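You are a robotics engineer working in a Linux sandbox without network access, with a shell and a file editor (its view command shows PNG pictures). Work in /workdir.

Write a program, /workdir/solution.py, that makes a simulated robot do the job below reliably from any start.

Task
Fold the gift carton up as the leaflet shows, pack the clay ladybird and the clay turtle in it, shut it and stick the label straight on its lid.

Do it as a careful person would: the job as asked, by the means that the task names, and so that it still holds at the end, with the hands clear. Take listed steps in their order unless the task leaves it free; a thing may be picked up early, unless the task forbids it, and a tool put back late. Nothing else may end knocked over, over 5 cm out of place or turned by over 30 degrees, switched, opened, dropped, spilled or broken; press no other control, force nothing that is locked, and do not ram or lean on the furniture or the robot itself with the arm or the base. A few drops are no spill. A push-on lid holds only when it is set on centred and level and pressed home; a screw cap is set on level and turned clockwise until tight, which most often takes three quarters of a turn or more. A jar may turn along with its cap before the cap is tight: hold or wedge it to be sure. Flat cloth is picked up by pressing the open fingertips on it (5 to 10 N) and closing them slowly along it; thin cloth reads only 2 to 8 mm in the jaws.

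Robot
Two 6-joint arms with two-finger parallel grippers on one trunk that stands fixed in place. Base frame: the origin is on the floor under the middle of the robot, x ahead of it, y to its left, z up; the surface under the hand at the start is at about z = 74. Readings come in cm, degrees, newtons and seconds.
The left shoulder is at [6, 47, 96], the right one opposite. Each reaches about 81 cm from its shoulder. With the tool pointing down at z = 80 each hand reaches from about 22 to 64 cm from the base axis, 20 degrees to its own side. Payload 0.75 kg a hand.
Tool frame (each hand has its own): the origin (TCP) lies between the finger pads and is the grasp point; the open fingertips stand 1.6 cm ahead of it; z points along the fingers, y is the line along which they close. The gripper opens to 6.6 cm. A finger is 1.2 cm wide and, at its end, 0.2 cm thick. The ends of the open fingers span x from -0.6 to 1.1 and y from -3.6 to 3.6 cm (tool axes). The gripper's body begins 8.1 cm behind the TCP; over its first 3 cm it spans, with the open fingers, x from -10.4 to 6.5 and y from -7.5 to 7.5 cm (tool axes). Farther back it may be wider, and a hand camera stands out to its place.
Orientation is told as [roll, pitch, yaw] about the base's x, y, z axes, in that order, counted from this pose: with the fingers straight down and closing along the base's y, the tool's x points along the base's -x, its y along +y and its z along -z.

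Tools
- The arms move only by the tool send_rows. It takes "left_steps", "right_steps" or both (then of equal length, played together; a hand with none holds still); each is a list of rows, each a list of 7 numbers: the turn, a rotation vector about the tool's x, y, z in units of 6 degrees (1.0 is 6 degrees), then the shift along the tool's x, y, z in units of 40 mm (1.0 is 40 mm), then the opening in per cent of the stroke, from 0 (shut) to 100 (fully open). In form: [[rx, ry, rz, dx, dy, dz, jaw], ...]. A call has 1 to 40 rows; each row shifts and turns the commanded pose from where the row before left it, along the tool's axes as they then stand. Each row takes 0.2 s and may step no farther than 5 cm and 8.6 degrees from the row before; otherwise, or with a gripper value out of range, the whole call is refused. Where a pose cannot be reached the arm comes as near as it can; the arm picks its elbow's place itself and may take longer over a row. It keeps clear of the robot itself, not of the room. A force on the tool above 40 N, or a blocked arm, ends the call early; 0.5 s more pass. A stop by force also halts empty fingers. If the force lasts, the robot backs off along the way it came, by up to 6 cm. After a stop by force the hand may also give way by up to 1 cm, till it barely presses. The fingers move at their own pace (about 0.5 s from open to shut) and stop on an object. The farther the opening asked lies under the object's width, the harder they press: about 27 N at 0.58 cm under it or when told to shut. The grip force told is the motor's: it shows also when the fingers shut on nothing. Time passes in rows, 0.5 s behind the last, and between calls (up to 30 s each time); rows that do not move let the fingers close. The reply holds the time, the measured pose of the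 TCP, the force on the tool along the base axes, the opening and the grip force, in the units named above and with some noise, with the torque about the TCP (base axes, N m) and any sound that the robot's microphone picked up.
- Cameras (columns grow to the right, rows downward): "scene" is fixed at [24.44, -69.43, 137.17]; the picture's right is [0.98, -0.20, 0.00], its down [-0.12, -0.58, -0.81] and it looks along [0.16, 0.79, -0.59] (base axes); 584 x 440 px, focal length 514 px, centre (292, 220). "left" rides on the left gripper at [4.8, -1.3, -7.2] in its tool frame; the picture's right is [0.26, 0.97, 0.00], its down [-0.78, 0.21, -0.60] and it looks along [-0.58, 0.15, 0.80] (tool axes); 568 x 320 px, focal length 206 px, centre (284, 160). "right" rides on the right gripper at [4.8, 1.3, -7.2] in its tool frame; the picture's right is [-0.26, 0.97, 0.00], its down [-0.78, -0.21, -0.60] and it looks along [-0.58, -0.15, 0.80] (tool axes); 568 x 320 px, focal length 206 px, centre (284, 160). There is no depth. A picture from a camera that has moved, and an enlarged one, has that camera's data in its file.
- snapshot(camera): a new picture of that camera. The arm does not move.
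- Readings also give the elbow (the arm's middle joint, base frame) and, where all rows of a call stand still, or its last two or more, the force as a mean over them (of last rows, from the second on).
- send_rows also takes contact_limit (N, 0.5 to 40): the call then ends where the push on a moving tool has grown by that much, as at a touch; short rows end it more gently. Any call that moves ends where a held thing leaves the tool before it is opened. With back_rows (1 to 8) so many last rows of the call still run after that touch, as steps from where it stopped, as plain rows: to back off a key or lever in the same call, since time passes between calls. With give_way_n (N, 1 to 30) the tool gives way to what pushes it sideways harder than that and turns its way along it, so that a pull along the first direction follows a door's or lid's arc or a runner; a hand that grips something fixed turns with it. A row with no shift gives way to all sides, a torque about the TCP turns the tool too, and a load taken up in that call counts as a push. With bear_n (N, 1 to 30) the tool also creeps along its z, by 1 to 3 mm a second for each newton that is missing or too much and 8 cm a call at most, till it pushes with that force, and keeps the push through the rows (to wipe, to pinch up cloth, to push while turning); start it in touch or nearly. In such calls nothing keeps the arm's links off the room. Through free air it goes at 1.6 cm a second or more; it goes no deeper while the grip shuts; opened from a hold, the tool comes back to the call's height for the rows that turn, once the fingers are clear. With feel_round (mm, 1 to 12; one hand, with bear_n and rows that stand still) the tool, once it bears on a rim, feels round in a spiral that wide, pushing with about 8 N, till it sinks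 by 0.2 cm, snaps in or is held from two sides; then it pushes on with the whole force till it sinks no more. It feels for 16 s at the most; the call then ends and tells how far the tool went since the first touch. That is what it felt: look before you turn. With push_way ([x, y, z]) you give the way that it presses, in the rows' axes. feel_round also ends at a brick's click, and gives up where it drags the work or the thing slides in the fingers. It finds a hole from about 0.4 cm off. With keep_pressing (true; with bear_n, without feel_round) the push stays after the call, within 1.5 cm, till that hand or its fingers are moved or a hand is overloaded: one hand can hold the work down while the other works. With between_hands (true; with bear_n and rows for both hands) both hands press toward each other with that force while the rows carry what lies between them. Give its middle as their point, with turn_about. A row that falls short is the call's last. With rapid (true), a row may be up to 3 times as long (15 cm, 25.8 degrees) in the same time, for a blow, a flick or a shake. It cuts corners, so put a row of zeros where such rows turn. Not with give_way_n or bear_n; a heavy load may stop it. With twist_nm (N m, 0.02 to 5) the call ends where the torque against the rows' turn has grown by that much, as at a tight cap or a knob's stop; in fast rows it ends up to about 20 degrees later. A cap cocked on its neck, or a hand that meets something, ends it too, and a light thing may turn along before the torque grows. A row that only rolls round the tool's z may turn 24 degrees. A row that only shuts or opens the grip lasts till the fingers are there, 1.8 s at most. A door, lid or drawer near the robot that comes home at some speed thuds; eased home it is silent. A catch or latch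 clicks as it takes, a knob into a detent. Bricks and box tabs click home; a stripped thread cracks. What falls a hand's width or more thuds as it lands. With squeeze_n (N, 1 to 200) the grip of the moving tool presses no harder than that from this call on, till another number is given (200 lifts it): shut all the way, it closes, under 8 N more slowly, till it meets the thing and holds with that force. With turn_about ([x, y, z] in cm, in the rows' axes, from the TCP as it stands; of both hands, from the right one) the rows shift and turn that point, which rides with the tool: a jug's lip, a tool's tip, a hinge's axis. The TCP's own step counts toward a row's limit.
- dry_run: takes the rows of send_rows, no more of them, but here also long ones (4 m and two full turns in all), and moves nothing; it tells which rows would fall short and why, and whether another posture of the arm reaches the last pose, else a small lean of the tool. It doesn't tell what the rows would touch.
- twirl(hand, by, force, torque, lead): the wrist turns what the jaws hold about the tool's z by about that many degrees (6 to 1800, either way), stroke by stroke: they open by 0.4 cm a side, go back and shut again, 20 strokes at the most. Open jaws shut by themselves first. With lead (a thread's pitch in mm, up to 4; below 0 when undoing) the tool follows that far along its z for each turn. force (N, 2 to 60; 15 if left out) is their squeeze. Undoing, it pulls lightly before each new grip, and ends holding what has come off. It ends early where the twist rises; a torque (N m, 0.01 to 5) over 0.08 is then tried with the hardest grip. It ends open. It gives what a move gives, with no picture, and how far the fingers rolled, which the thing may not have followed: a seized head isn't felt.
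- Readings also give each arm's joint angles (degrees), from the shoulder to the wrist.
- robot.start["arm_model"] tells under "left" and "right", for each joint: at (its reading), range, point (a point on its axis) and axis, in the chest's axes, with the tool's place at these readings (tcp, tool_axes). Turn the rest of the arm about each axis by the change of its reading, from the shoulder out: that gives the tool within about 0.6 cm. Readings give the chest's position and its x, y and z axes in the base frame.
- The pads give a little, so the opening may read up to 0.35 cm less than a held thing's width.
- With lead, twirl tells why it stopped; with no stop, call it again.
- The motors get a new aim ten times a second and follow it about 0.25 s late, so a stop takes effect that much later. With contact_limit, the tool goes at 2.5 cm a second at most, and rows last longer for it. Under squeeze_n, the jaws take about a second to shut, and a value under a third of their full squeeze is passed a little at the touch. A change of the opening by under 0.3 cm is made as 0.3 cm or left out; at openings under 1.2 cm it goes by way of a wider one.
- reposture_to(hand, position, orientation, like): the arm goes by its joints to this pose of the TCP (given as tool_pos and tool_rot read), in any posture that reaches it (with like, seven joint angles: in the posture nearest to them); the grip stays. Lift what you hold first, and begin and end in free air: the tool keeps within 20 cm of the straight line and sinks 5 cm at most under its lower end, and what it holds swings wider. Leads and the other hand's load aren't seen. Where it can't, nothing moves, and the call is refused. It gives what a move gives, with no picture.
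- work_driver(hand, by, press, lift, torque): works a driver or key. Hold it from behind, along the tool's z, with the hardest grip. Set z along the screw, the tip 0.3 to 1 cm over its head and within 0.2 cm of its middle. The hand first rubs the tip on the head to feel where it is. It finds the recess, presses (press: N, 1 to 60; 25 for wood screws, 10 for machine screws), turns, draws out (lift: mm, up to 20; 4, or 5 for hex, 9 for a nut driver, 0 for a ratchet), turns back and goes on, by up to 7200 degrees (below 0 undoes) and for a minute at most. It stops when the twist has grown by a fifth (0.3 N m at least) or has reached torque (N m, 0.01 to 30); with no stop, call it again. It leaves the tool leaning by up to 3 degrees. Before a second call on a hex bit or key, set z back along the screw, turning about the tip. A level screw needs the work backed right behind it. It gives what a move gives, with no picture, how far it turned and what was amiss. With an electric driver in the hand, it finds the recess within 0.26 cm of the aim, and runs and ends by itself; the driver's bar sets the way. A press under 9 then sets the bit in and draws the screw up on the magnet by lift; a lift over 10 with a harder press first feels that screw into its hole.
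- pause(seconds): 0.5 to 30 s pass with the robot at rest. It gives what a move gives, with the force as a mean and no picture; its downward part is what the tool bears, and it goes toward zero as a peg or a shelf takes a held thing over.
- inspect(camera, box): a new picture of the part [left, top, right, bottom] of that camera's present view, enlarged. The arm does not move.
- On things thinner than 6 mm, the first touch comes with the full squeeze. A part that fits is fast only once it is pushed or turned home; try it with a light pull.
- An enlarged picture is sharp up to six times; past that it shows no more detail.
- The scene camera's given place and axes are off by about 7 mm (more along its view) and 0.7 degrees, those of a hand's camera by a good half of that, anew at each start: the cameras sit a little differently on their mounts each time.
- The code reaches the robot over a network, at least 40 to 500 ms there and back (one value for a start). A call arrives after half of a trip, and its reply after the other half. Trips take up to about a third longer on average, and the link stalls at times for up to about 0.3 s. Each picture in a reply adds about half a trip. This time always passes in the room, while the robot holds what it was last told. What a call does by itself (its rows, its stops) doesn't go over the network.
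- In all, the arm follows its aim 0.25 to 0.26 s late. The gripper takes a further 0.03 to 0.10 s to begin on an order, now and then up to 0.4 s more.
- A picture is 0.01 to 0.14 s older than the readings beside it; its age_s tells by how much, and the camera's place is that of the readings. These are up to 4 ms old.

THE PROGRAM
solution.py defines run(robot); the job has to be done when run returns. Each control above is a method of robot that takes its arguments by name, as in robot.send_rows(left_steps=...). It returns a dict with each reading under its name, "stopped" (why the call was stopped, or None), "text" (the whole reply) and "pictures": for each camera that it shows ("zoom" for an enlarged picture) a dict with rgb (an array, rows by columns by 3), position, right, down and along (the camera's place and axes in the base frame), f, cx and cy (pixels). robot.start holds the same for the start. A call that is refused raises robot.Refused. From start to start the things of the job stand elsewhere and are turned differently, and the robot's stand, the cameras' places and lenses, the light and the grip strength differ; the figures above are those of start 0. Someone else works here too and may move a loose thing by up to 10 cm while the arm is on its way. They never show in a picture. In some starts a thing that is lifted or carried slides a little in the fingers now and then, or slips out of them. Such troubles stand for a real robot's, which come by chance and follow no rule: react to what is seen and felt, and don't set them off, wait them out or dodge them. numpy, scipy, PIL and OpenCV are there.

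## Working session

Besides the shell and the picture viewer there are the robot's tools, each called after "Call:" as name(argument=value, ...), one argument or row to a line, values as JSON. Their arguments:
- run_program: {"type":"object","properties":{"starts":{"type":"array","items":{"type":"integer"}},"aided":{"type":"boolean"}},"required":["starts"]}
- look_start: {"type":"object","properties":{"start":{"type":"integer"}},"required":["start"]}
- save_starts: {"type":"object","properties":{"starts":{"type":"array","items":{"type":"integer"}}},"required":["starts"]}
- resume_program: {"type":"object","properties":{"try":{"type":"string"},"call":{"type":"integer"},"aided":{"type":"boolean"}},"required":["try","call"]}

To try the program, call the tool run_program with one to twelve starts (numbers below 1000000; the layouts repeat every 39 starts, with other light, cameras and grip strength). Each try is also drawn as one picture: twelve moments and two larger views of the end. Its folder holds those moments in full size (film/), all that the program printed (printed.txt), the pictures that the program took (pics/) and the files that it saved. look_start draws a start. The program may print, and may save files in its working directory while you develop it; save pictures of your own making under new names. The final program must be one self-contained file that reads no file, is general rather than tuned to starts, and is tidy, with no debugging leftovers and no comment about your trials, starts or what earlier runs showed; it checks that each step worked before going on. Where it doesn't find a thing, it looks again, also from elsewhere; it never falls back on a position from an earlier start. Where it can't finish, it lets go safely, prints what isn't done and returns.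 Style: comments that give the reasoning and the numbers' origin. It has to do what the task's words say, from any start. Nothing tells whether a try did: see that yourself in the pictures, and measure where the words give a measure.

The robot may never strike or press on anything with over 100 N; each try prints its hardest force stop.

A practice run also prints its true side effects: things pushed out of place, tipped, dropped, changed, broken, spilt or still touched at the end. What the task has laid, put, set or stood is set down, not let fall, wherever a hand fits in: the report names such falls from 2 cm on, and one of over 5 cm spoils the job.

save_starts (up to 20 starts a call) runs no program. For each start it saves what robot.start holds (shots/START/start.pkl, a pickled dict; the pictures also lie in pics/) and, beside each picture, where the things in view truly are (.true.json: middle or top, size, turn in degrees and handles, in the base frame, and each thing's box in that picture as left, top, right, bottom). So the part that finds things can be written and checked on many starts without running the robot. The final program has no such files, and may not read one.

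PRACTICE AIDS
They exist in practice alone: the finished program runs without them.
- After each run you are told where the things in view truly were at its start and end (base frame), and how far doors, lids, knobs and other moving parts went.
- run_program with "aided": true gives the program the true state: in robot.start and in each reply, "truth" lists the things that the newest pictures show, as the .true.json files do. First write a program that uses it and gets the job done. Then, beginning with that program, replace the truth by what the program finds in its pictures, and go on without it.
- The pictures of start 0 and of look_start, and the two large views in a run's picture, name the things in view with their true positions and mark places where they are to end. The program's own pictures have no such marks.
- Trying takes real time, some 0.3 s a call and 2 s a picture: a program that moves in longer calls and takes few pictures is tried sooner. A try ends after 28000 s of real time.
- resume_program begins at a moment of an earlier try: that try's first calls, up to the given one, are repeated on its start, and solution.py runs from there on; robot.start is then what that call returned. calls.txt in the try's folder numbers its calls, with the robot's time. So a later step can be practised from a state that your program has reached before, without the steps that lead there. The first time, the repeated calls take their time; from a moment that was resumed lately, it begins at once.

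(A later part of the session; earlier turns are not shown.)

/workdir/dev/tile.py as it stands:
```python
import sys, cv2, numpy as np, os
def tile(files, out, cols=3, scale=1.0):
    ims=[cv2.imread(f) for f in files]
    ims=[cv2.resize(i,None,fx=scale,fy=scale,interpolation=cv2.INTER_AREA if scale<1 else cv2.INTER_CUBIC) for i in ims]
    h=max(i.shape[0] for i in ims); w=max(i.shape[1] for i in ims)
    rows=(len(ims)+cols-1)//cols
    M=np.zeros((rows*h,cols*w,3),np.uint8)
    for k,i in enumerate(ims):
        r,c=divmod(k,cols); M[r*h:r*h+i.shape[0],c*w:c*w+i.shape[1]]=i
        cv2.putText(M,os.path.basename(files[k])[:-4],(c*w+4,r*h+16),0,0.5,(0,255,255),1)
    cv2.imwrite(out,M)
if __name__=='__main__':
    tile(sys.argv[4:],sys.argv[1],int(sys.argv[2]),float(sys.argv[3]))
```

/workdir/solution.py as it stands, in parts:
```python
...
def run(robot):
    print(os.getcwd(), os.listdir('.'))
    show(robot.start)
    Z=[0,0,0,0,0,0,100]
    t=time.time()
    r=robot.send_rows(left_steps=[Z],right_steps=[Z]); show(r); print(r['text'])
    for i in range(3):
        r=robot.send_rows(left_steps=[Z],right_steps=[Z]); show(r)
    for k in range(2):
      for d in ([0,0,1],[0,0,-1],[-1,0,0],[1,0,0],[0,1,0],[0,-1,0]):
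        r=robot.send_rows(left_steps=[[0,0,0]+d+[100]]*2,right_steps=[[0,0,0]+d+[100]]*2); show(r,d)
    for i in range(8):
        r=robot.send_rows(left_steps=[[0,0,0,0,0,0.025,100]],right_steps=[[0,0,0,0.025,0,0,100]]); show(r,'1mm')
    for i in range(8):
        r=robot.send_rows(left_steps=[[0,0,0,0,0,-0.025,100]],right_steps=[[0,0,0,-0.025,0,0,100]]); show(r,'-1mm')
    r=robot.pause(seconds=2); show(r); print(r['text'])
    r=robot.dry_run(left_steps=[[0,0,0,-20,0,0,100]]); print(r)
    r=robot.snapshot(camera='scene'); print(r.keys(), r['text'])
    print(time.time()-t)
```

```bash
cd /workdir; cat $(ls -d runs/* | tail -1)/printed.txt
```

```text
/workdir/runs/004_start8 ['.link', 'solution.py', 'printed.txt', 'pics']
 0.0 ([33.52, 25.02, 106.34], [0.6, 0.6, -0.1], [-0.2, -0.6, 0.4], 6.6) ([34.97, -4.76, 101.3], [-0.8, 0.6, 0.2], [-0.7, -1.6, -1.0], 6.6) None ['scene', 'right', 'left'] 16
 0.8 ([33.53, 25.03, 106.34], [0.6, 0.6, -0.1], [-1.6, 1.1, -2.5], 6.6) ([34.94, -4.73, 101.29], [-0.7, 0.6, 0.2], [2.3, 5.0, 2.9], 6.6) None [] 16
clock: 0.8
left_tool_pos: [33.53, 25.03, 106.34]
left_tool_rot: [0.6, 0.6, -0.1]
left_ft_force: [-1.6, 1.1, -2.5]
left_mean force: [-1.17, 1.21, -1.62]
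left_moment: [-0.19, -0.07, -0.01]
left_finger_gap: 6.6
left_finger_force: 0.0
left_joint angles: [38.6, -0.9, 0.0, 90.5, -0.1, 91.3, 38.5]
left_elbow: [10.3, 43.6, 126.1]
right_tool_pos: [34.94, -4.73, 101.29]
right_tool_rot: [-0.7, 0.6, 0.2]
right_ft_force: [2.3, 5.0, 2.9]
right_mean force: [2.64, 3.3, 2.11]
right_moment: [-0.31, 0.15, 0.01]
right_finger_gap: 6.6
right_finger_force: 0.2
right_joint angles: [55.6, 34.2, 0.0, 48.5, 0.2, 98.2, 55.4]
right_elbow: [18.31, -29.0, 117.49]
left joints allow a turn about the tool's z of: [210.0, -130.0]
right joints allow a turn about the tool's z of: [120.0, -230.0]
chest position: [0.01, 0.01, 96.0]
chest axes: [[1.0, 0.0, 0.0], [0.0, 1.0, 0.0], [0.0, 0.0, 1.0]]
 1.8 ([33.53, 25.03, 106.35], [0.6, 0.6, -0.1], [-2.2, 1.3, -2.4], 6.6) ([34.94, -4.73, 101.29], [-0.7, 0.6, 0.2], [2.5, 4.2, 1.2], 6.6) None [] 16
 2.7 ([33.53, 25.03, 106.35], [0.6, 0.6, -0.1], [-1.8, 0.9, -1.5], 6.6) ([34.94, -4.73, 101.29], [-0.7, 0.6, 0.2], [2.3, 3.1, 2.2], 6.6) None [] 16
 3.6 ([33.53, 25.03, 106.36], [0.6, 0.6, -0.1], [-1.3, 1.6, -1.3], 6.6) ([34.94, -4.73, 101.28], [-0.7, 0.6, 0.2], [2.3, 4.2, 1.9], 6.6) None [] 16
[0, 0, 1] 4.7 ([33.58, 24.9, 98.66], [0.3, 0.2, -0.3], [0.6, -1.3, 4.3], 6.6) ([34.79, -4.93, 93.44], [-0.9, 0.6, 0.2], [6.2, 9.4, 2.3], 6.6) None [] 16
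[0, 0, -1] 5.8 ([33.88, 24.8, 105.62], [1.3, 1.4, -0.2], [0.0, -0.3, -5.3], 6.6) ([34.95, -4.79, 101.18], [-0.9, 0.6, 0.2], [-7.6, -10.5, -5.3], 6.6) None [] 16
[-1, 0, 0] 7.2 ([41.58, 24.95, 106.36], [0.5, 0.6, -0.1], [-9.8, 6.1, -5.4], 6.6) ([40.81, -4.69, 101.23], [-0.6, 0.5, -0.1], [3.9, 4.9, -0.1], 6.6) None [] 16
[1, 0, 0] 8.7 ([33.72, 24.8, 105.93], [0.9, 1.0, -0.3], [8.6, -6.6, 4.4], 6.6) ([32.4, -4.77, 100.74], [-1.8, 1.1, 0.5], [10.6, 17.7, 4.7], 6.6) None [] 16
[0, 1, 0] 10.1 ([33.23, 32.55, 106.29], [0.7, 0.9, -0.1], [9.0, -4.9, 5.1], 6.6) ([32.37, 0.86, 101.69], [-0.6, 0.3, 0.4], [-3.0, -5.1, -0.6], 6.6) None [] 16
[0, -1, 0] 11.6 ([33.04, 24.88, 106.21], [0.6, 0.6, -0.3], [-6.0, 5.9, -4.9], 6.6) ([32.37, -6.93, 100.74], [-1.4, 0.8, -0.1], [9.7, 15.1, 4.7], 6.6) None [] 16
[0, 0, 1] 12.7 ([33.46, 24.68, 98.81], [0.3, 0.1, -0.1], [0.1, -0.8, 3.6], 6.6) ([32.2, -7.08, 93.88], [-0.2, 0.0, 0.2], [0.2, 1.7, 4.4], 6.6) None [] 16
[0, 0, -1] 13.8 ([33.6, 24.68, 105.17], [1.3, 1.4, -0.1], [0.2, 0.5, -5.6], 6.6) ([32.3, -7.1, 100.25], [-1.7, 1.1, 0.1], [1.0, 0.6, -6.5], 6.6) None [] 16
[-1, 0, 0] 15.0 ([41.01, 24.84, 106.18], [0.6, 0.8, 0.0], [-9.3, 6.6, -5.2], 6.6) ([40.37, -7.52, 101.32], [-0.6, 0.4, -0.2], [-12.6, -15.6, -6.3], 6.6) None [] 16
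[1, 0, 0] 16.1 ([33.63, 24.69, 106.04], [0.9, 1.0, -0.3], [8.4, -6.3, 4.5], 6.6) ([32.39, -6.89, 100.57], [-1.4, 0.8, 0.6], [10.5, 15.1, 3.9], 6.6) None [] 16
[0, 1, 0] 17.4 ([33.6, 32.92, 106.1], [0.6, 1.1, -0.1], [8.6, -4.7, 3.8], 6.6) ([32.26, 0.77, 101.44], [-0.5, 0.2, 0.3], [-8.0, -14.4, -5.4], 6.6) None [] 16
[0, -1, 0] 18.6 ([33.34, 25.22, 106.24], [0.6, 0.7, -0.3], [-5.8, 5.0, -5.0], 6.6) ([32.15, -7.06, 100.45], [-1.6, 1.0, -0.1], [9.3, 15.2, 4.1], 6.6) None [] 16
1mm 19.6 ([33.44, 25.19, 106.24], [0.5, 0.6, -0.2], [-3.5, 3.4, -1.8], 6.6) ([32.17, -7.04, 100.52], [-1.5, 0.9, 0.0], [8.8, 14.3, 3.7], 6.6) None [] 16
1mm 20.5 ([33.45, 25.18, 106.24], [0.5, 0.6, -0.2], [0.5, -0.2, 2.3], 6.6) ([32.12, -7.09, 100.53], [-1.5, 0.9, 0.0], [11.9, 15.2, 4.0], 6.6) None [] 16
1mm 21.4 ([33.5, 25.11, 106.25], [0.4, 0.5, -0.2], [2.1, -2.3, 4.2], 6.6) ([32.11, -7.1, 100.54], [-1.5, 0.9, 0.0], [6.6, 9.3, 1.7], 6.6) None [] 16
1mm 22.3 ([33.5, 25.1, 106.23], [0.4, 0.5, -0.2], [0.7, -0.9, 3.0], 6.6) ([32.09, -7.14, 100.64], [-1.4, 0.8, 0.0], [10.1, 14.8, 3.3], 6.6) None [] 16
1mm 23.3 ([33.52, 25.07, 106.18], [0.3, 0.4, -0.2], [2.5, -1.3, 4.5], 6.6) ([31.91, -7.12, 100.68], [-1.4, 0.8, 0.2], [10.3, 15.4, 4.2], 6.6) None [] 16
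1mm 24.2 ([33.52, 25.1, 106.09], [0.4, 0.4, -0.2], [2.8, -1.4, 3.8], 6.6) ([31.87, -7.17, 100.72], [-1.4, 0.8, 0.2], [10.2, 15.2, 3.7], 6.6) None [] 16
1mm 25.1 ([33.54, 25.09, 106.04], [0.3, 0.4, -0.2], [2.1, -1.3, 4.4], 6.6) ([31.76, -7.22, 100.69], [-1.5, 0.9, 0.2], [10.3, 14.9, 4.6], 6.6) None [] 16
1mm 26.1 ([33.59, 25.01, 105.98], [0.2, 0.2, -0.2], [1.2, -0.6, 5.7], 6.6) ([31.66, -7.26, 100.64], [-1.5, 0.8, 0.2], [9.6, 15.7, 3.6], 6.6) None [] 16
-1mm 27.0 ([33.59, 25.01, 105.96], [0.2, 0.2, -0.2], [0.8, -0.9, 4.0], 6.6) ([31.65, -7.26, 100.65], [-1.5, 0.8, 0.2], [2.7, 4.6, -2.1], 6.6) None [] 16
-1mm 27.9 ([33.58, 25.01, 105.94], [0.2, 0.3, -0.2], [-0.3, 1.6, 1.6], 6.6) ([31.65, -7.25, 100.71], [-1.4, 0.8, 0.2], [-3.0, -3.3, -6.3], 6.6) None [] 16
-1mm 28.8 ([33.56, 25.03, 105.93], [0.3, 0.3, -0.2], [-1.3, 0.7, -1.3], 6.6) ([31.7, -7.25, 100.76], [-1.3, 0.8, 0.2], [-3.7, -4.2, -6.5], 6.6) None [] 16
-1mm 29.8 ([33.49, 25.05, 105.93], [0.4, 0.5, -0.2], [-2.4, 1.7, -3.0], 6.6) ([31.74, -7.26, 100.8], [-1.3, 0.7, 0.2], [-2.7, -4.0, -5.9], 6.6) None [] 16
-1mm 30.7 ([33.44, 25.09, 105.94], [0.5, 0.6, -0.2], [-4.8, 4.4, -3.9], 6.6) ([31.79, -7.26, 100.84], [-1.2, 0.7, 0.2], [-3.9, -5.8, -5.2], 6.6) None [] 16
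-1mm 31.6 ([33.43, 25.11, 105.96], [0.5, 0.6, -0.2], [-5.6, 5.2, -4.8], 6.6) ([31.94, -7.22, 101.03], [-1.0, 0.5, 0.2], [-5.3, -8.7, -6.0], 6.6) None [] 16
-1mm 32.5 ([33.41, 25.13, 106.07], [0.6, 0.8, -0.2], [-4.8, 5.2, -5.8], 6.6) ([31.97, -7.23, 101.05], [-0.9, 0.5, 0.2], [-5.6, -9.5, -4.6], 6.6) None [] 16
-1mm 33.5 ([33.4, 25.14, 106.15], [0.6, 0.8, -0.2], [-6.5, 5.1, -5.8], 6.6) ([32.05, -7.18, 101.25], [-0.7, 0.4, 0.2], [-7.3, -10.9, -5.3], 6.6) None [] 16
 36.1 ([33.42, 25.12, 106.2], [0.6, 0.7, -0.2], [-5.1, 3.4, -4.8], 6.6) ([32.09, -7.19, 101.3], [-0.7, 0.4, 0.2], [-5.2, -8.2, -3.7], 6.6) None [] 16
clock: 36.1
left_tool_pos: [33.42, 25.12, 106.2]
left_tool_rot: [0.6, 0.7, -0.2]
left_ft_force: [-5.1, 3.4, -4.8]
left_mean force: [-5.26, 4.49, -5.02]
left_moment: [-0.1, -0.19, 0.01]
left_finger_gap: 6.6
left_finger_force: 0.1
left_joint angles: [38.6, -1.0, 0.0, 90.9, 0.0, 91.2, 38.3]
left_elbow: [10.17, 43.6, 126.12]
right_tool_pos: [32.09, -7.19, 101.3]
right_tool_rot: [-0.7, 0.4, 0.2]
right_ft_force: [-5.2, -8.2, -3.7]
right_mean force: [-6.68, -9.47, -5.1]
right_moment: [0.27, -0.15, -0.02]
right_finger_gap: 6.6
right_finger_force: 0.0
right_joint angles: [56.8, 24.6, 0.0, 64.6, -0.1, 91.7, 56.5]
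right_elbow: [15.79, -32.0, 120.81]
chest position: [0.01, 0.01, 96.0]
chest axes: [[1.0, 0.0, 0.0], [0.0, 1.0, 0.0], [0.0, 0.0, 1.0]]
{'stopped': None, 'text': 'left hand would fall short: row 1 (row 1: the arm is stretched; short by 59.8 cm and 0.0 degrees; no clear posture reaches the last pose from here)', 'left hand would fall short': 'row 1 (row 1: the arm is stretched; short by 59.8 cm and 0.0 degrees; no clear posture reaches the last pose from here)', 'truth': [{'name': 'gift carton', 'centre': [33.7, 5.8, 74.7], 'size': [16.6, 9.8, 0.3], 'yaw': -90.0, 'tilt': 0, 'foot_top_z': [74.6, 74.9]}, {'name': 'clay ladybird', 'centre': [53.0, 28.3, 75.5], 'size': [5.4, 3.8, 1.8], 'yaw': 159.0, 'tilt': 0, 'foot_top_z': [74.6, 76.4]}, {'name': 'gift carton inside', 'top': [34.1, 5.8, 74.9], 'size': [12.2, 7.1], 'yaw': -90.0}, {'name': 'clay turtle', 'centre': [42.0, 32.2, 75.5], 'size': [5.8, 4.2, 1.8], 'yaw': -28.0, 'tilt': 0, 'foot_top_z': [74.6, 76.4]}, {'name': 'label', 'centre': [44.3, -26.2, 82.1], 'size': [5.0, 7.5, 0.0], 'yaw': -90.0, 'tilt': 0, 'foot_top_z': [82.1, 82.2]}, {'name': 'gift carton right outer wall', 'centre': [33.7, -5.5, 74.7], 'moves': 'turns', 'axis': [-1.0, 0.0, 0.0], 'pivot': [33.7, -2.6, 74.7], 'now': 0.0, 'shut_open': [90.0, 0.0]}, {'name': 'gift carton right wall top', 'centre': [33.7, -8.8, 74.7], 'moves': 'turns', 'axis': [-1.0, 0.0, 0.0], 'pivot': [33.7, -8.5, 74.7], 'now': -0.0, 'shut_open': [90.0, 0.0]}, {'name': 'gift carton right inner wall', 'centre': [33.7, -12.0, 74.7], 'handles': [[33.7, -14.1, 74.7]], 'moves': 'turns', 'axis': [-1.0, 0.0, 0.0], 'pivot': [33.7, -9.1, 74.7], 'now': -0.0, 'shut_open': [90.0, 0.0]}, {'name': 'gift carton right front ear', 'centre': [26.0, -4.4, 74.7], 'handles': [[26.4, -5.9, 74.7]], 'moves': 'turns',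 'axis': [-1.0, 0.0, 0.0], 'pivot': [25.8, -2.2, 74.7], 'now': -0.0, 'shut_open': [90.0, 0.0]}, {'name': 'gift carton right back ear', 'centre': [41.4, -4.3, 74.7], 'handles': [[41.0, -5.9, 74.7]], 'moves': 'turns', 'axis': [-1.0, 0.0, 0.0], 'pivot': [41.6, -2.2, 74.7], 'now': 0.0, 'shut_open': [90.0, 0.0]}, {'name': 'gift carton front wall', 'centre': [25.8, 5.8, 74.7], 'moves': 'turns', 'axis': [0.0, 1.0, 0.0], 'pivot': [28.8, 5.8, 74.7], 'now': 0.0, 'shut_open': [90.0, 0.0]}, {'name': 'gift carton back wall', 'centre': [41.5, 5.8, 74.7], 'moves': 'turns', 'axis': [0.0, -1.0, 0.0], 'pivot': [38.6, 5.8, 74.7], 'now': -0.0, 'shut_open': [90.0, 0.0]}, {'name': 'blue craft board', 'centre': [41.2, 5.8, 74.3], 'size': [88.0, 43.0, 0.6], 'yaw': -90.0, 'tilt': 0, 'foot_top_z': [74.0, 74.6]}, {'name': 'gift carton left inner wall', 'centre': [33.6, 23.6, 74.7], 'handles': [[33.6, 25.7, 74.7]], 'moves': 'turns', 'axis': [1.0, 0.0, 0.0], 'pivot': [33.6, 20.7, 74.7], 'now': -0.0, 'shut_open': [90.0, 0.0]}, {'name': 'gift carton left wall top', 'centre': [33.6, 20.4, 74.7], 'moves': 'turns', 'axis': [1.0, 0.0, 0.0], 'pivot': [33.6, 20.0, 74.7], 'now': -0.0, 'shut_open': [90.0, 0.0]}, {'name': 'gift carton right lid wing', 'centre': [49.2, -3.5, 74.7], 'handles': [[50.2, -5.6, 74.7]], 'moves': 'turns', 'axis': [-1.0, 0.0, 0.0], 'pivot': [49.1, -1.4, 74.7], 'now': 0.0, 'shut_open': [90.0, 0.0]}], 'pictures': {}}
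dict_keys(['stopped', 'text', 'taken', 'truth', 'pictures']) taken
25.191085815429688
```

```bash
cd /workdir
cat > dev/lib.py <<'E'
import numpy as np, json, os, time, pickle, cv2
from scipy.spatial.transform import Rotation as Rot
HANDS=('left','right')
R0=np.diag([-1.,1.,-1.])
def A(*v): return np.array(v,float)
def rot(axis,deg): return Rot.from_euler(axis,deg,degrees=True).as_matrix()
def pose_of(r,h): return np.array(r[h+'_tool_pos'],float), rot('xyz',r[h+'_tool_rot'])@R0
def aim(az,tilt,roll):
    """fingers lean by tilt from straight down towards azimuth az; roll 0: jaws close across that plane, camera below"""
    return rot('z',az)@rot('y',-tilt)@rot('z',roll)@R0
class Bot:
    def __init__(s,robot,cmd=None):
        s.robot=robot; s.r=robot.start; s.n=0
        s.cmd={h:(*pose_of(s.r,h),s.r[h+'_finger_gap']/6.6*100 if s.r[h+'_finger_gap']<6.5 else 100.) for h in HANDS} if cmd is None else cmd
        s.logf=open('log.txt','w'); s.pk=open('log.pkl','wb'); s.truth={}
        s.note(s.r,'start')
    def log(s,*a):
        print(*[np.round(x,2).tolist() if isinstance(x,(np.ndarray,float)) else x for x in a],file=s.logf,flush=True)
    def note(s,r,kind):
        for t in r.get('truth',[]): s.truth[t['name'].replace('gift carton ','')]=t
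        d={k:v for k,v in r.items() if k not in('pictures','text')}; d['kind']=kind; d['cmd']=dict(s.cmd); d['n']=s.n
        pickle.dump(d,s.pk); s.pk.flush()
    def call(s,name,**kw):
        r=getattr(s.robot,name)(**kw); s.n+=1
        if 'left_tool_pos' in r: s.r=r
        s.note(r,name); return r
    def rows(s,h,way):
        p,R,j=s.cmd[h]; out=[]
        for p2,R2,j2 in way:
            out.append([*(Rot.from_matrix(R.T@R2).as_rotvec(degrees=True)/6),*(R.T@(p2-p)/4),float(np.clip(j2,0,100))]); p,R=p2,R2
        return [[float(x) for x in o] for o in out]
    def go(s,left=None,right=None,v=15.,w=40.,hold=0,**kw):
        """left/right: a pose (p,R,jaw) or a list of poses (equal lengths); None entries keep"""
        ways={h:(x if isinstance(x,list) else [x]) for h,x in (('left',left),('right',right)) if x is not None}
        cur={h:s.cmd[h] for h in ways}; fine={h:[] for h in ways}
        for i in range(max(map(len,ways.values()))):
            nxt={}
            for h in ways:
                g=ways[h][min(i,len(ways[h])-1)]
                nxt[h]=tuple(c if x is None else x for c,x in zip(cur[h],g))
            rv={h:Rot.from_matrix(cur[h][1].T@nxt[h][1]).as_rotvec() for h in ways}
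            n=max(1,*[int(np.ceil(max(np.linalg.norm(nxt[h][0]-cur[h][0])/(v*.2),np.degrees(np.linalg.norm(rv[h]))/(w*.2))-1e-6)) for h in ways])
            for h in ways:
                for k in range(1,n+1):
                    f=k/n; fine[h].append((cur[h][0]+f*(nxt[h][0]-cur[h][0]),cur[h][1]@Rot.from_rotvec(rv[h]*f).as_matrix(),cur[h][2]+f*(nxt[h][2]-cur[h][2])))
            cur=nxt
        for h in ways: fine[h]+=[fine[h][-1]]*hold
        N=len(fine[next(iter(ways))])
        for a in range(0,N,40):
            args={h+'_steps':s.rows(h,fine[h][a:a+40]) for h in ways}
            for h in ways: s.cmd[h]=fine[h][a:a+40][-1]
            r=s.call('send_rows',**args,**kw)
            extra=[l for l in r['text'].split('\n') if not l.startswith(('left_','right_','clock','chest','left joints','right joints'))]
            if extra: s.log('  !!',s.n,extra)
            if r['stopped']:
                for h in ways: s.cmd[h]=(*pose_of(r,h),s.cmd[h][2])
                break
        return r
    def state(s,tag,hands=HANDS):
        for h in hands:
            p,R=pose_of(s.r,h); pc,Rc,j=s.cmd[h]
            s.log(s.n,tag,h[0],'t',s.r['clock'],'p',p,'err',p-pc,np.round(Rot.from_matrix(R@Rc.T).as_rotvec(degrees=True),1),'F',s.r[h+'_ft_force'],'gap',s.r[h+'_finger_gap'])
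    def snap(s,cam): return s.call('snapshot',camera=cam)['pictures'][cam]
    def zoom(s,P,half,cam='scene',pic=None):
        c=pic or s.scene; d=np.array(P,float)-c['position']; z=d@c['along']
        u=c['cx']+c['f']*(d@c['right'])/z; v=c['cy']+c['f']*(d@c['down'])/z; k=half*c['f']/z
        H,W=c['rgb'].shape[:2]; a=min(k*W/H,W/2); k=min(k,H/2); u=np.clip(u,a,W-a); v=np.clip(v,k,H-k)
        return s.call('inspect',camera=cam,box=[int(u-a),int(v-k),int(u+a),int(v+k)])['pictures']['zoom']
E
cat > dev/build.sh <<'E'
#!/bin/bash
cd /workdir/dev; cat lib.py "$@" > ../solution.py; python3 -m py_compile ../solution.py
E
chmod +x dev/build.sh
cat > dev/e1.py <<'E'
def run(robot):
    b=Bot(robot); b.scene=robot.start['pictures']['scene']
    C=np.array(b.truth['gift carton']['centre'])
    b.log({k:v for k,v in b.scene.items() if k!='rgb'})
    P=A(42,-22,100)
    d=P-b.scene['position']; d/=np.linalg.norm(d)
    az=np.degrees(np.arctan2(d[1],d[0])); el=np.degrees(np.arcsin(-d[2]))
    # tool z square to the line of sight
    z=np.cross(d,A(0,0,1)); z/=np.linalg.norm(z); dn=np.cross(d,z); dn*=-np.sign(dn[2]); z=(z+0.5*dn); z/=np.linalg.norm(z)
    for x,j in ((d,100),(d,0),(np.cross(d,z),0)):
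        if x[2]>0: x=-x
        R=np.stack([x,np.cross(z,x),z],1)
        b.go(right=(P,R,j),hold=4); b.state('look',['right'])
        b.zoom(P-6*z,10); b.zoom(P-1*z,4)
        b.snap('right')
E
dev/build.sh e1.py
```

```text
(no output)
```

Call:
run_program(
  starts=[8],
  aided=true,
)

```text
start 8: the program ran to its end; ended at 14 s after 12 calls; force stops 0; side effects: none; picture: runs/005_start8/film.png
truly, at the start (base frame, cm): gift carton middle [33.7, 5.8, 74.7], turned -90.0 degrees; clay ladybird middle [53.0, 28.3, 75.5], turned 159.0 degrees; gift carton inside top [34.1, 5.8, 74.9], turned -90.0 degrees; clay turtle middle [42.0, 32.2, 75.5], turned -28.0 degrees; label middle [44.3, -26.2, 82.1], turned -90.0 degrees; gift carton right outer wall middle [33.7, -5.5, 74.7], turned to 0.0 degrees (shut 90.0, open 0.0); gift carton right wall top middle [33.7, -8.8, 74.7], turned to -0.0 degrees (shut 90.0, open 0.0); gift carton right back ear middle [41.4, -4.3, 74.7], turned to 0.0 degrees (shut 90.0, open 0.0); gift carton right inner wall middle [33.7, -12.0, 74.7], turned to -0.0 degrees (shut 90.0, open 0.0); gift carton right front ear middle [26.0, -4.4, 74.7], turned to -0.0 degrees (shut 90.0, open 0.0); gift carton back wall middle [41.5, 5.8, 74.7], turned to -0.0 degrees (shut 90.0, open 0.0); blue craft board middle [41.2, 5.8, 74.3], turned -90.0 degrees; gift carton front wall middle [25.8, 5.8, 74.7], turned to 0.0 degrees (shut 90.0, open 0.0); gift carton right lid wing middle [49.2, -3.5, 74.7], turned to 0.0 degrees (shut 90.0, open 0.0); gift carton left inner wall middle [33.6, 23.6, 74.7], turned to -0.0 degrees (shut 90.0, open 0.0); gift carton lid middle [49.2, 5.8, 74.7], turned to -0.0 degrees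 (shut 90.0, open 0.0)
truly, at the end (base frame, cm): gift carton middle [33.7, 5.8, 74.7], turned -90.0 degrees; clay ladybird middle [53.0, 28.3, 75.5], turned 159.0 degrees; gift carton inside top [34.1, 5.8, 74.9], turned -90.0 degrees; clay turtle middle [42.0, 32.2, 75.5], turned -28.0 degrees; label middle [44.3, -26.2, 82.1], turned -90.0 degrees; label feeder middle [48.8, -26.2, 78.3], turned -90.0 degrees; gift carton right inner wall middle [33.7, -12.0, 74.7], turned to -0.0 degrees (shut 90.0, open 0.0); gift carton right wall top middle [33.7, -8.8, 74.7], turned to -0.0 degrees (shut 90.0, open 0.0); gift carton right back ear middle [41.4, -4.3, 74.7], turned to 0.0 degrees (shut 90.0, open 0.0); gift carton right outer wall middle [33.7, -5.5, 74.7], turned to 0.0 degrees (shut 90.0, open 0.0); gift carton left inner wall middle [33.6, 23.6, 74.7], turned to -0.0 degrees (shut 90.0, open 0.0); gift carton right lid wing middle [49.2, -3.5, 74.7], turned to 0.0 degrees (shut 90.0, open 0.0); gift carton left wall top middle [33.6, 20.4, 74.7], turned to -0.0 degrees (shut 90.0, open 0.0); gift carton left outer wall middle [33.6, 17.1, 74.7], turned to 0.0 degrees (shut 90.0, open 0.0); gift carton left back ear middle [41.3, 15.9, 74.7], turned to 0.0 degrees (shut 90.0, open 0.0); gift carton left front ear middle [25.9, 15.9, 74.7], turned to -0.0 degrees (shut 90.0, open 0.0)
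truly, parts that move: gift carton right outer wall turns from 90 (shut) to 0 (open) degrees: 0 at the start, 0 to 0 on the way, 0 at the end; gift carton right wall top turns from 90 (shut) to 0 (open) degrees: -0 at the start, -0 to -0 on the way, -0 at the end; gift carton right back ear turns from 90 (shut) to 0 (open) degrees: 0 at the start, 0 to 0 on the way, 0 at the end; gift carton right inner wall turns from 90 (shut) to 0 (open) degrees: -0 at the start, -0 to -0 on the way, -0 at the end; gift carton right front ear turns from 90 (shut) to 0 (open) degrees: -0 at the start, -0 to -0 on the way, -0 at the end; gift carton back wall turns from 90 (shut) to 0 (open) degrees: -0 at the start, -0 to -0 on the way, -0 at the end; gift carton front wall turns from 90 (shut) to 0 (open) degrees: 0 at the start, 0 to 0 on the way, 0 at the end; gift carton right lid wing turns from 90 (shut) to 0 (open) degrees: 0 at the start, 0 to 0 on the way, 0 at the end
```

```bash
cd /workdir; R=$(ls -d runs/* | tail -1); cat $R/log.txt; python3 dev/tile.py dev/v.png 3 1 $(ls $R/pics/*.png | grep -v 000_)
```

```text
{'position': array([ 16.48, -64.31, 132.51]), 'right': array([ 0.905 , -0.4254,  0.    ]), 'down': array([-0.2275, -0.484 , -0.845 ]), 'along': array([ 0.3595,  0.7647, -0.5348]), 'f': 564.0, 'cx': 292.0, 'cy': 220.0, 'age_s': 0.058}
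1 look r t 4.5 p [41.61, -22.06, 99.92] err [-0.39, -0.06, -0.08] [0.4, 0.5, 0.2] F [-4.2, -10.1, -0.6] gap 6.6
5 look r t 7.6 p [41.7, -22.04, 100.04] err [-0.3, -0.04, 0.04] [0.6, -0.0, 0.1] F [-2.7, -4.4, 0.2] gap 0.0
9 look r t 12.5 p [41.85, -22.02, 100.04] err [-0.15, -0.02, 0.04] [0.5, 0.1, 0.1] F [-1.0, -0.7, -0.2] gap 0.0
```

View /workdir/dev/v.png

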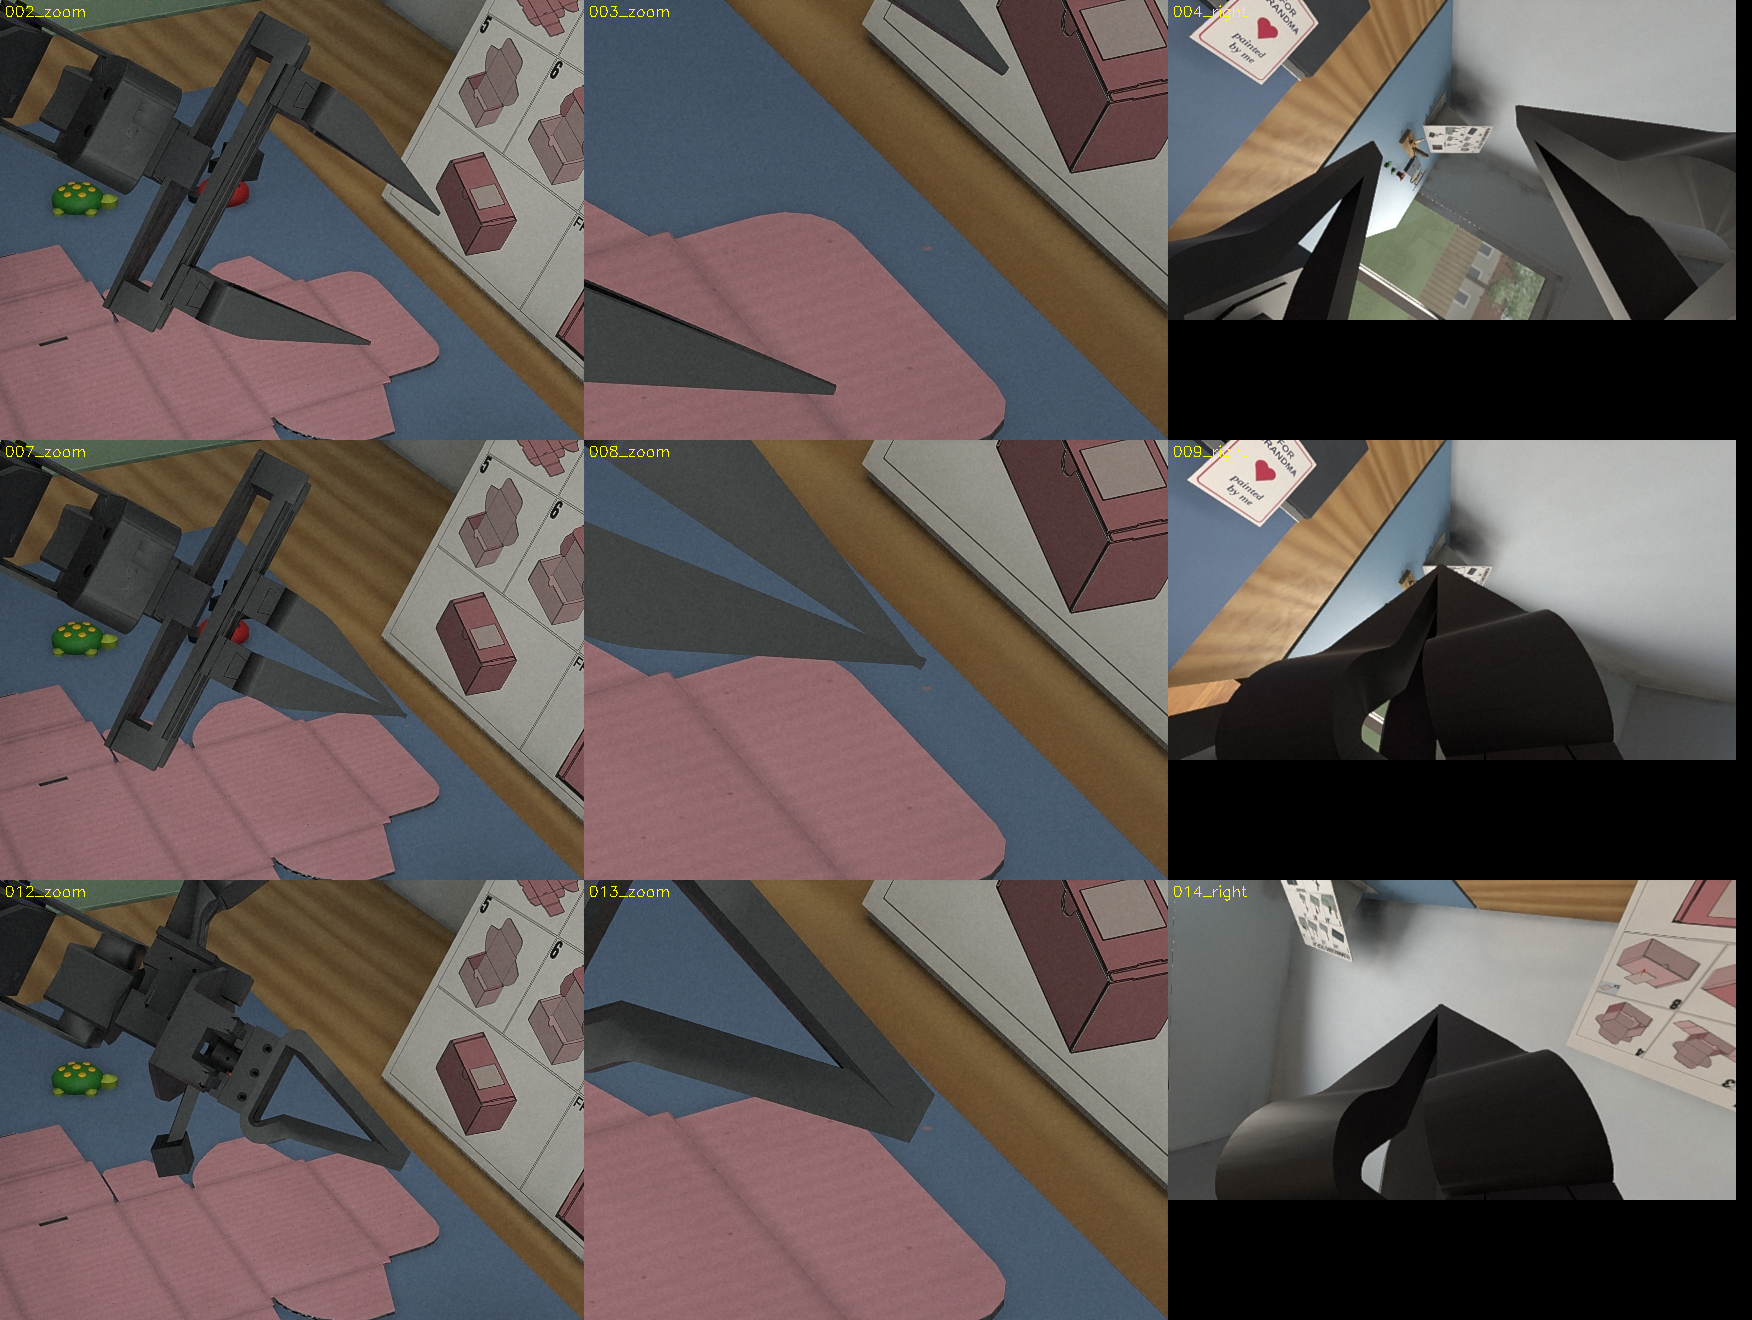

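```bash
cd /workdir
cat > dev/rect.py <<'E'
import cv2, json, numpy as np
def load(f):
    c={k:np.array(v) for k,v in json.load(open(f[:-4]+'.json')).items()}; c['rgb']=cv2.imread(f)[:,:,::-1].copy(); return c
def proj(c,P):
    d=P-c['position']; z=d@c['along']; return np.stack([c['cx']+c['f']*(d@c['right'])/z,c['cy']+c['f']*(d@c['down'])/z],-1)
if __name__=='__main__':
    C=np.array([33.7,5.8,74.9]); S=36
    xs=np.arange(-13,28,1/S); ys=np.arange(23,-23,-1/S)
    X,Y=np.meshgrid(xs,ys); P=np.stack([X,Y,0*X],-1)+C
    out=np.zeros(X.shape+(3,),np.uint8)
    for n in (6,8,7):
        c=load(f'runs/003_start8/pics/00{n}_zoom.png'); uv=proj(c,P).astype(np.float32)-.5
        im=cv2.remap(c['rgb'],uv[...,0],uv[...,1],cv2.INTER_LINEAR); m=(uv[...,0]>1)&(uv[...,0]<582)&(uv[...,1]>1)&(uv[...,1]<438)
        out[m]=im[m]
    out=np.clip(out*1.6,0,255).astype(np.uint8)
    m=((out[...,0].astype(int)-out[...,2])>0).astype(np.uint8)
    m=cv2.medianBlur(m,3)
    cs,_=cv2.findContours(m,cv2.RETR_LIST,cv2.CHAIN_APPROX_NONE)
    c=max(cs,key=cv2.contourArea); a=cv2.approxPolyDP(c,2.5,True)[:,0]
    o=out[:,:,::-1].copy()
    for p in a:
        cv2.circle(o,tuple(map(int,p)),2,(0,255,255),-1); cv2.putText(o,'%.2f,%.2f'%(xs[p[0]],ys[p[1]]),(int(p[0])+3,int(p[1])),0,0.38,(255,255,255),1)
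    cv2.imwrite('dev/v.png',o)
E
python3 dev/rect.py
```

```text
(no output)
```

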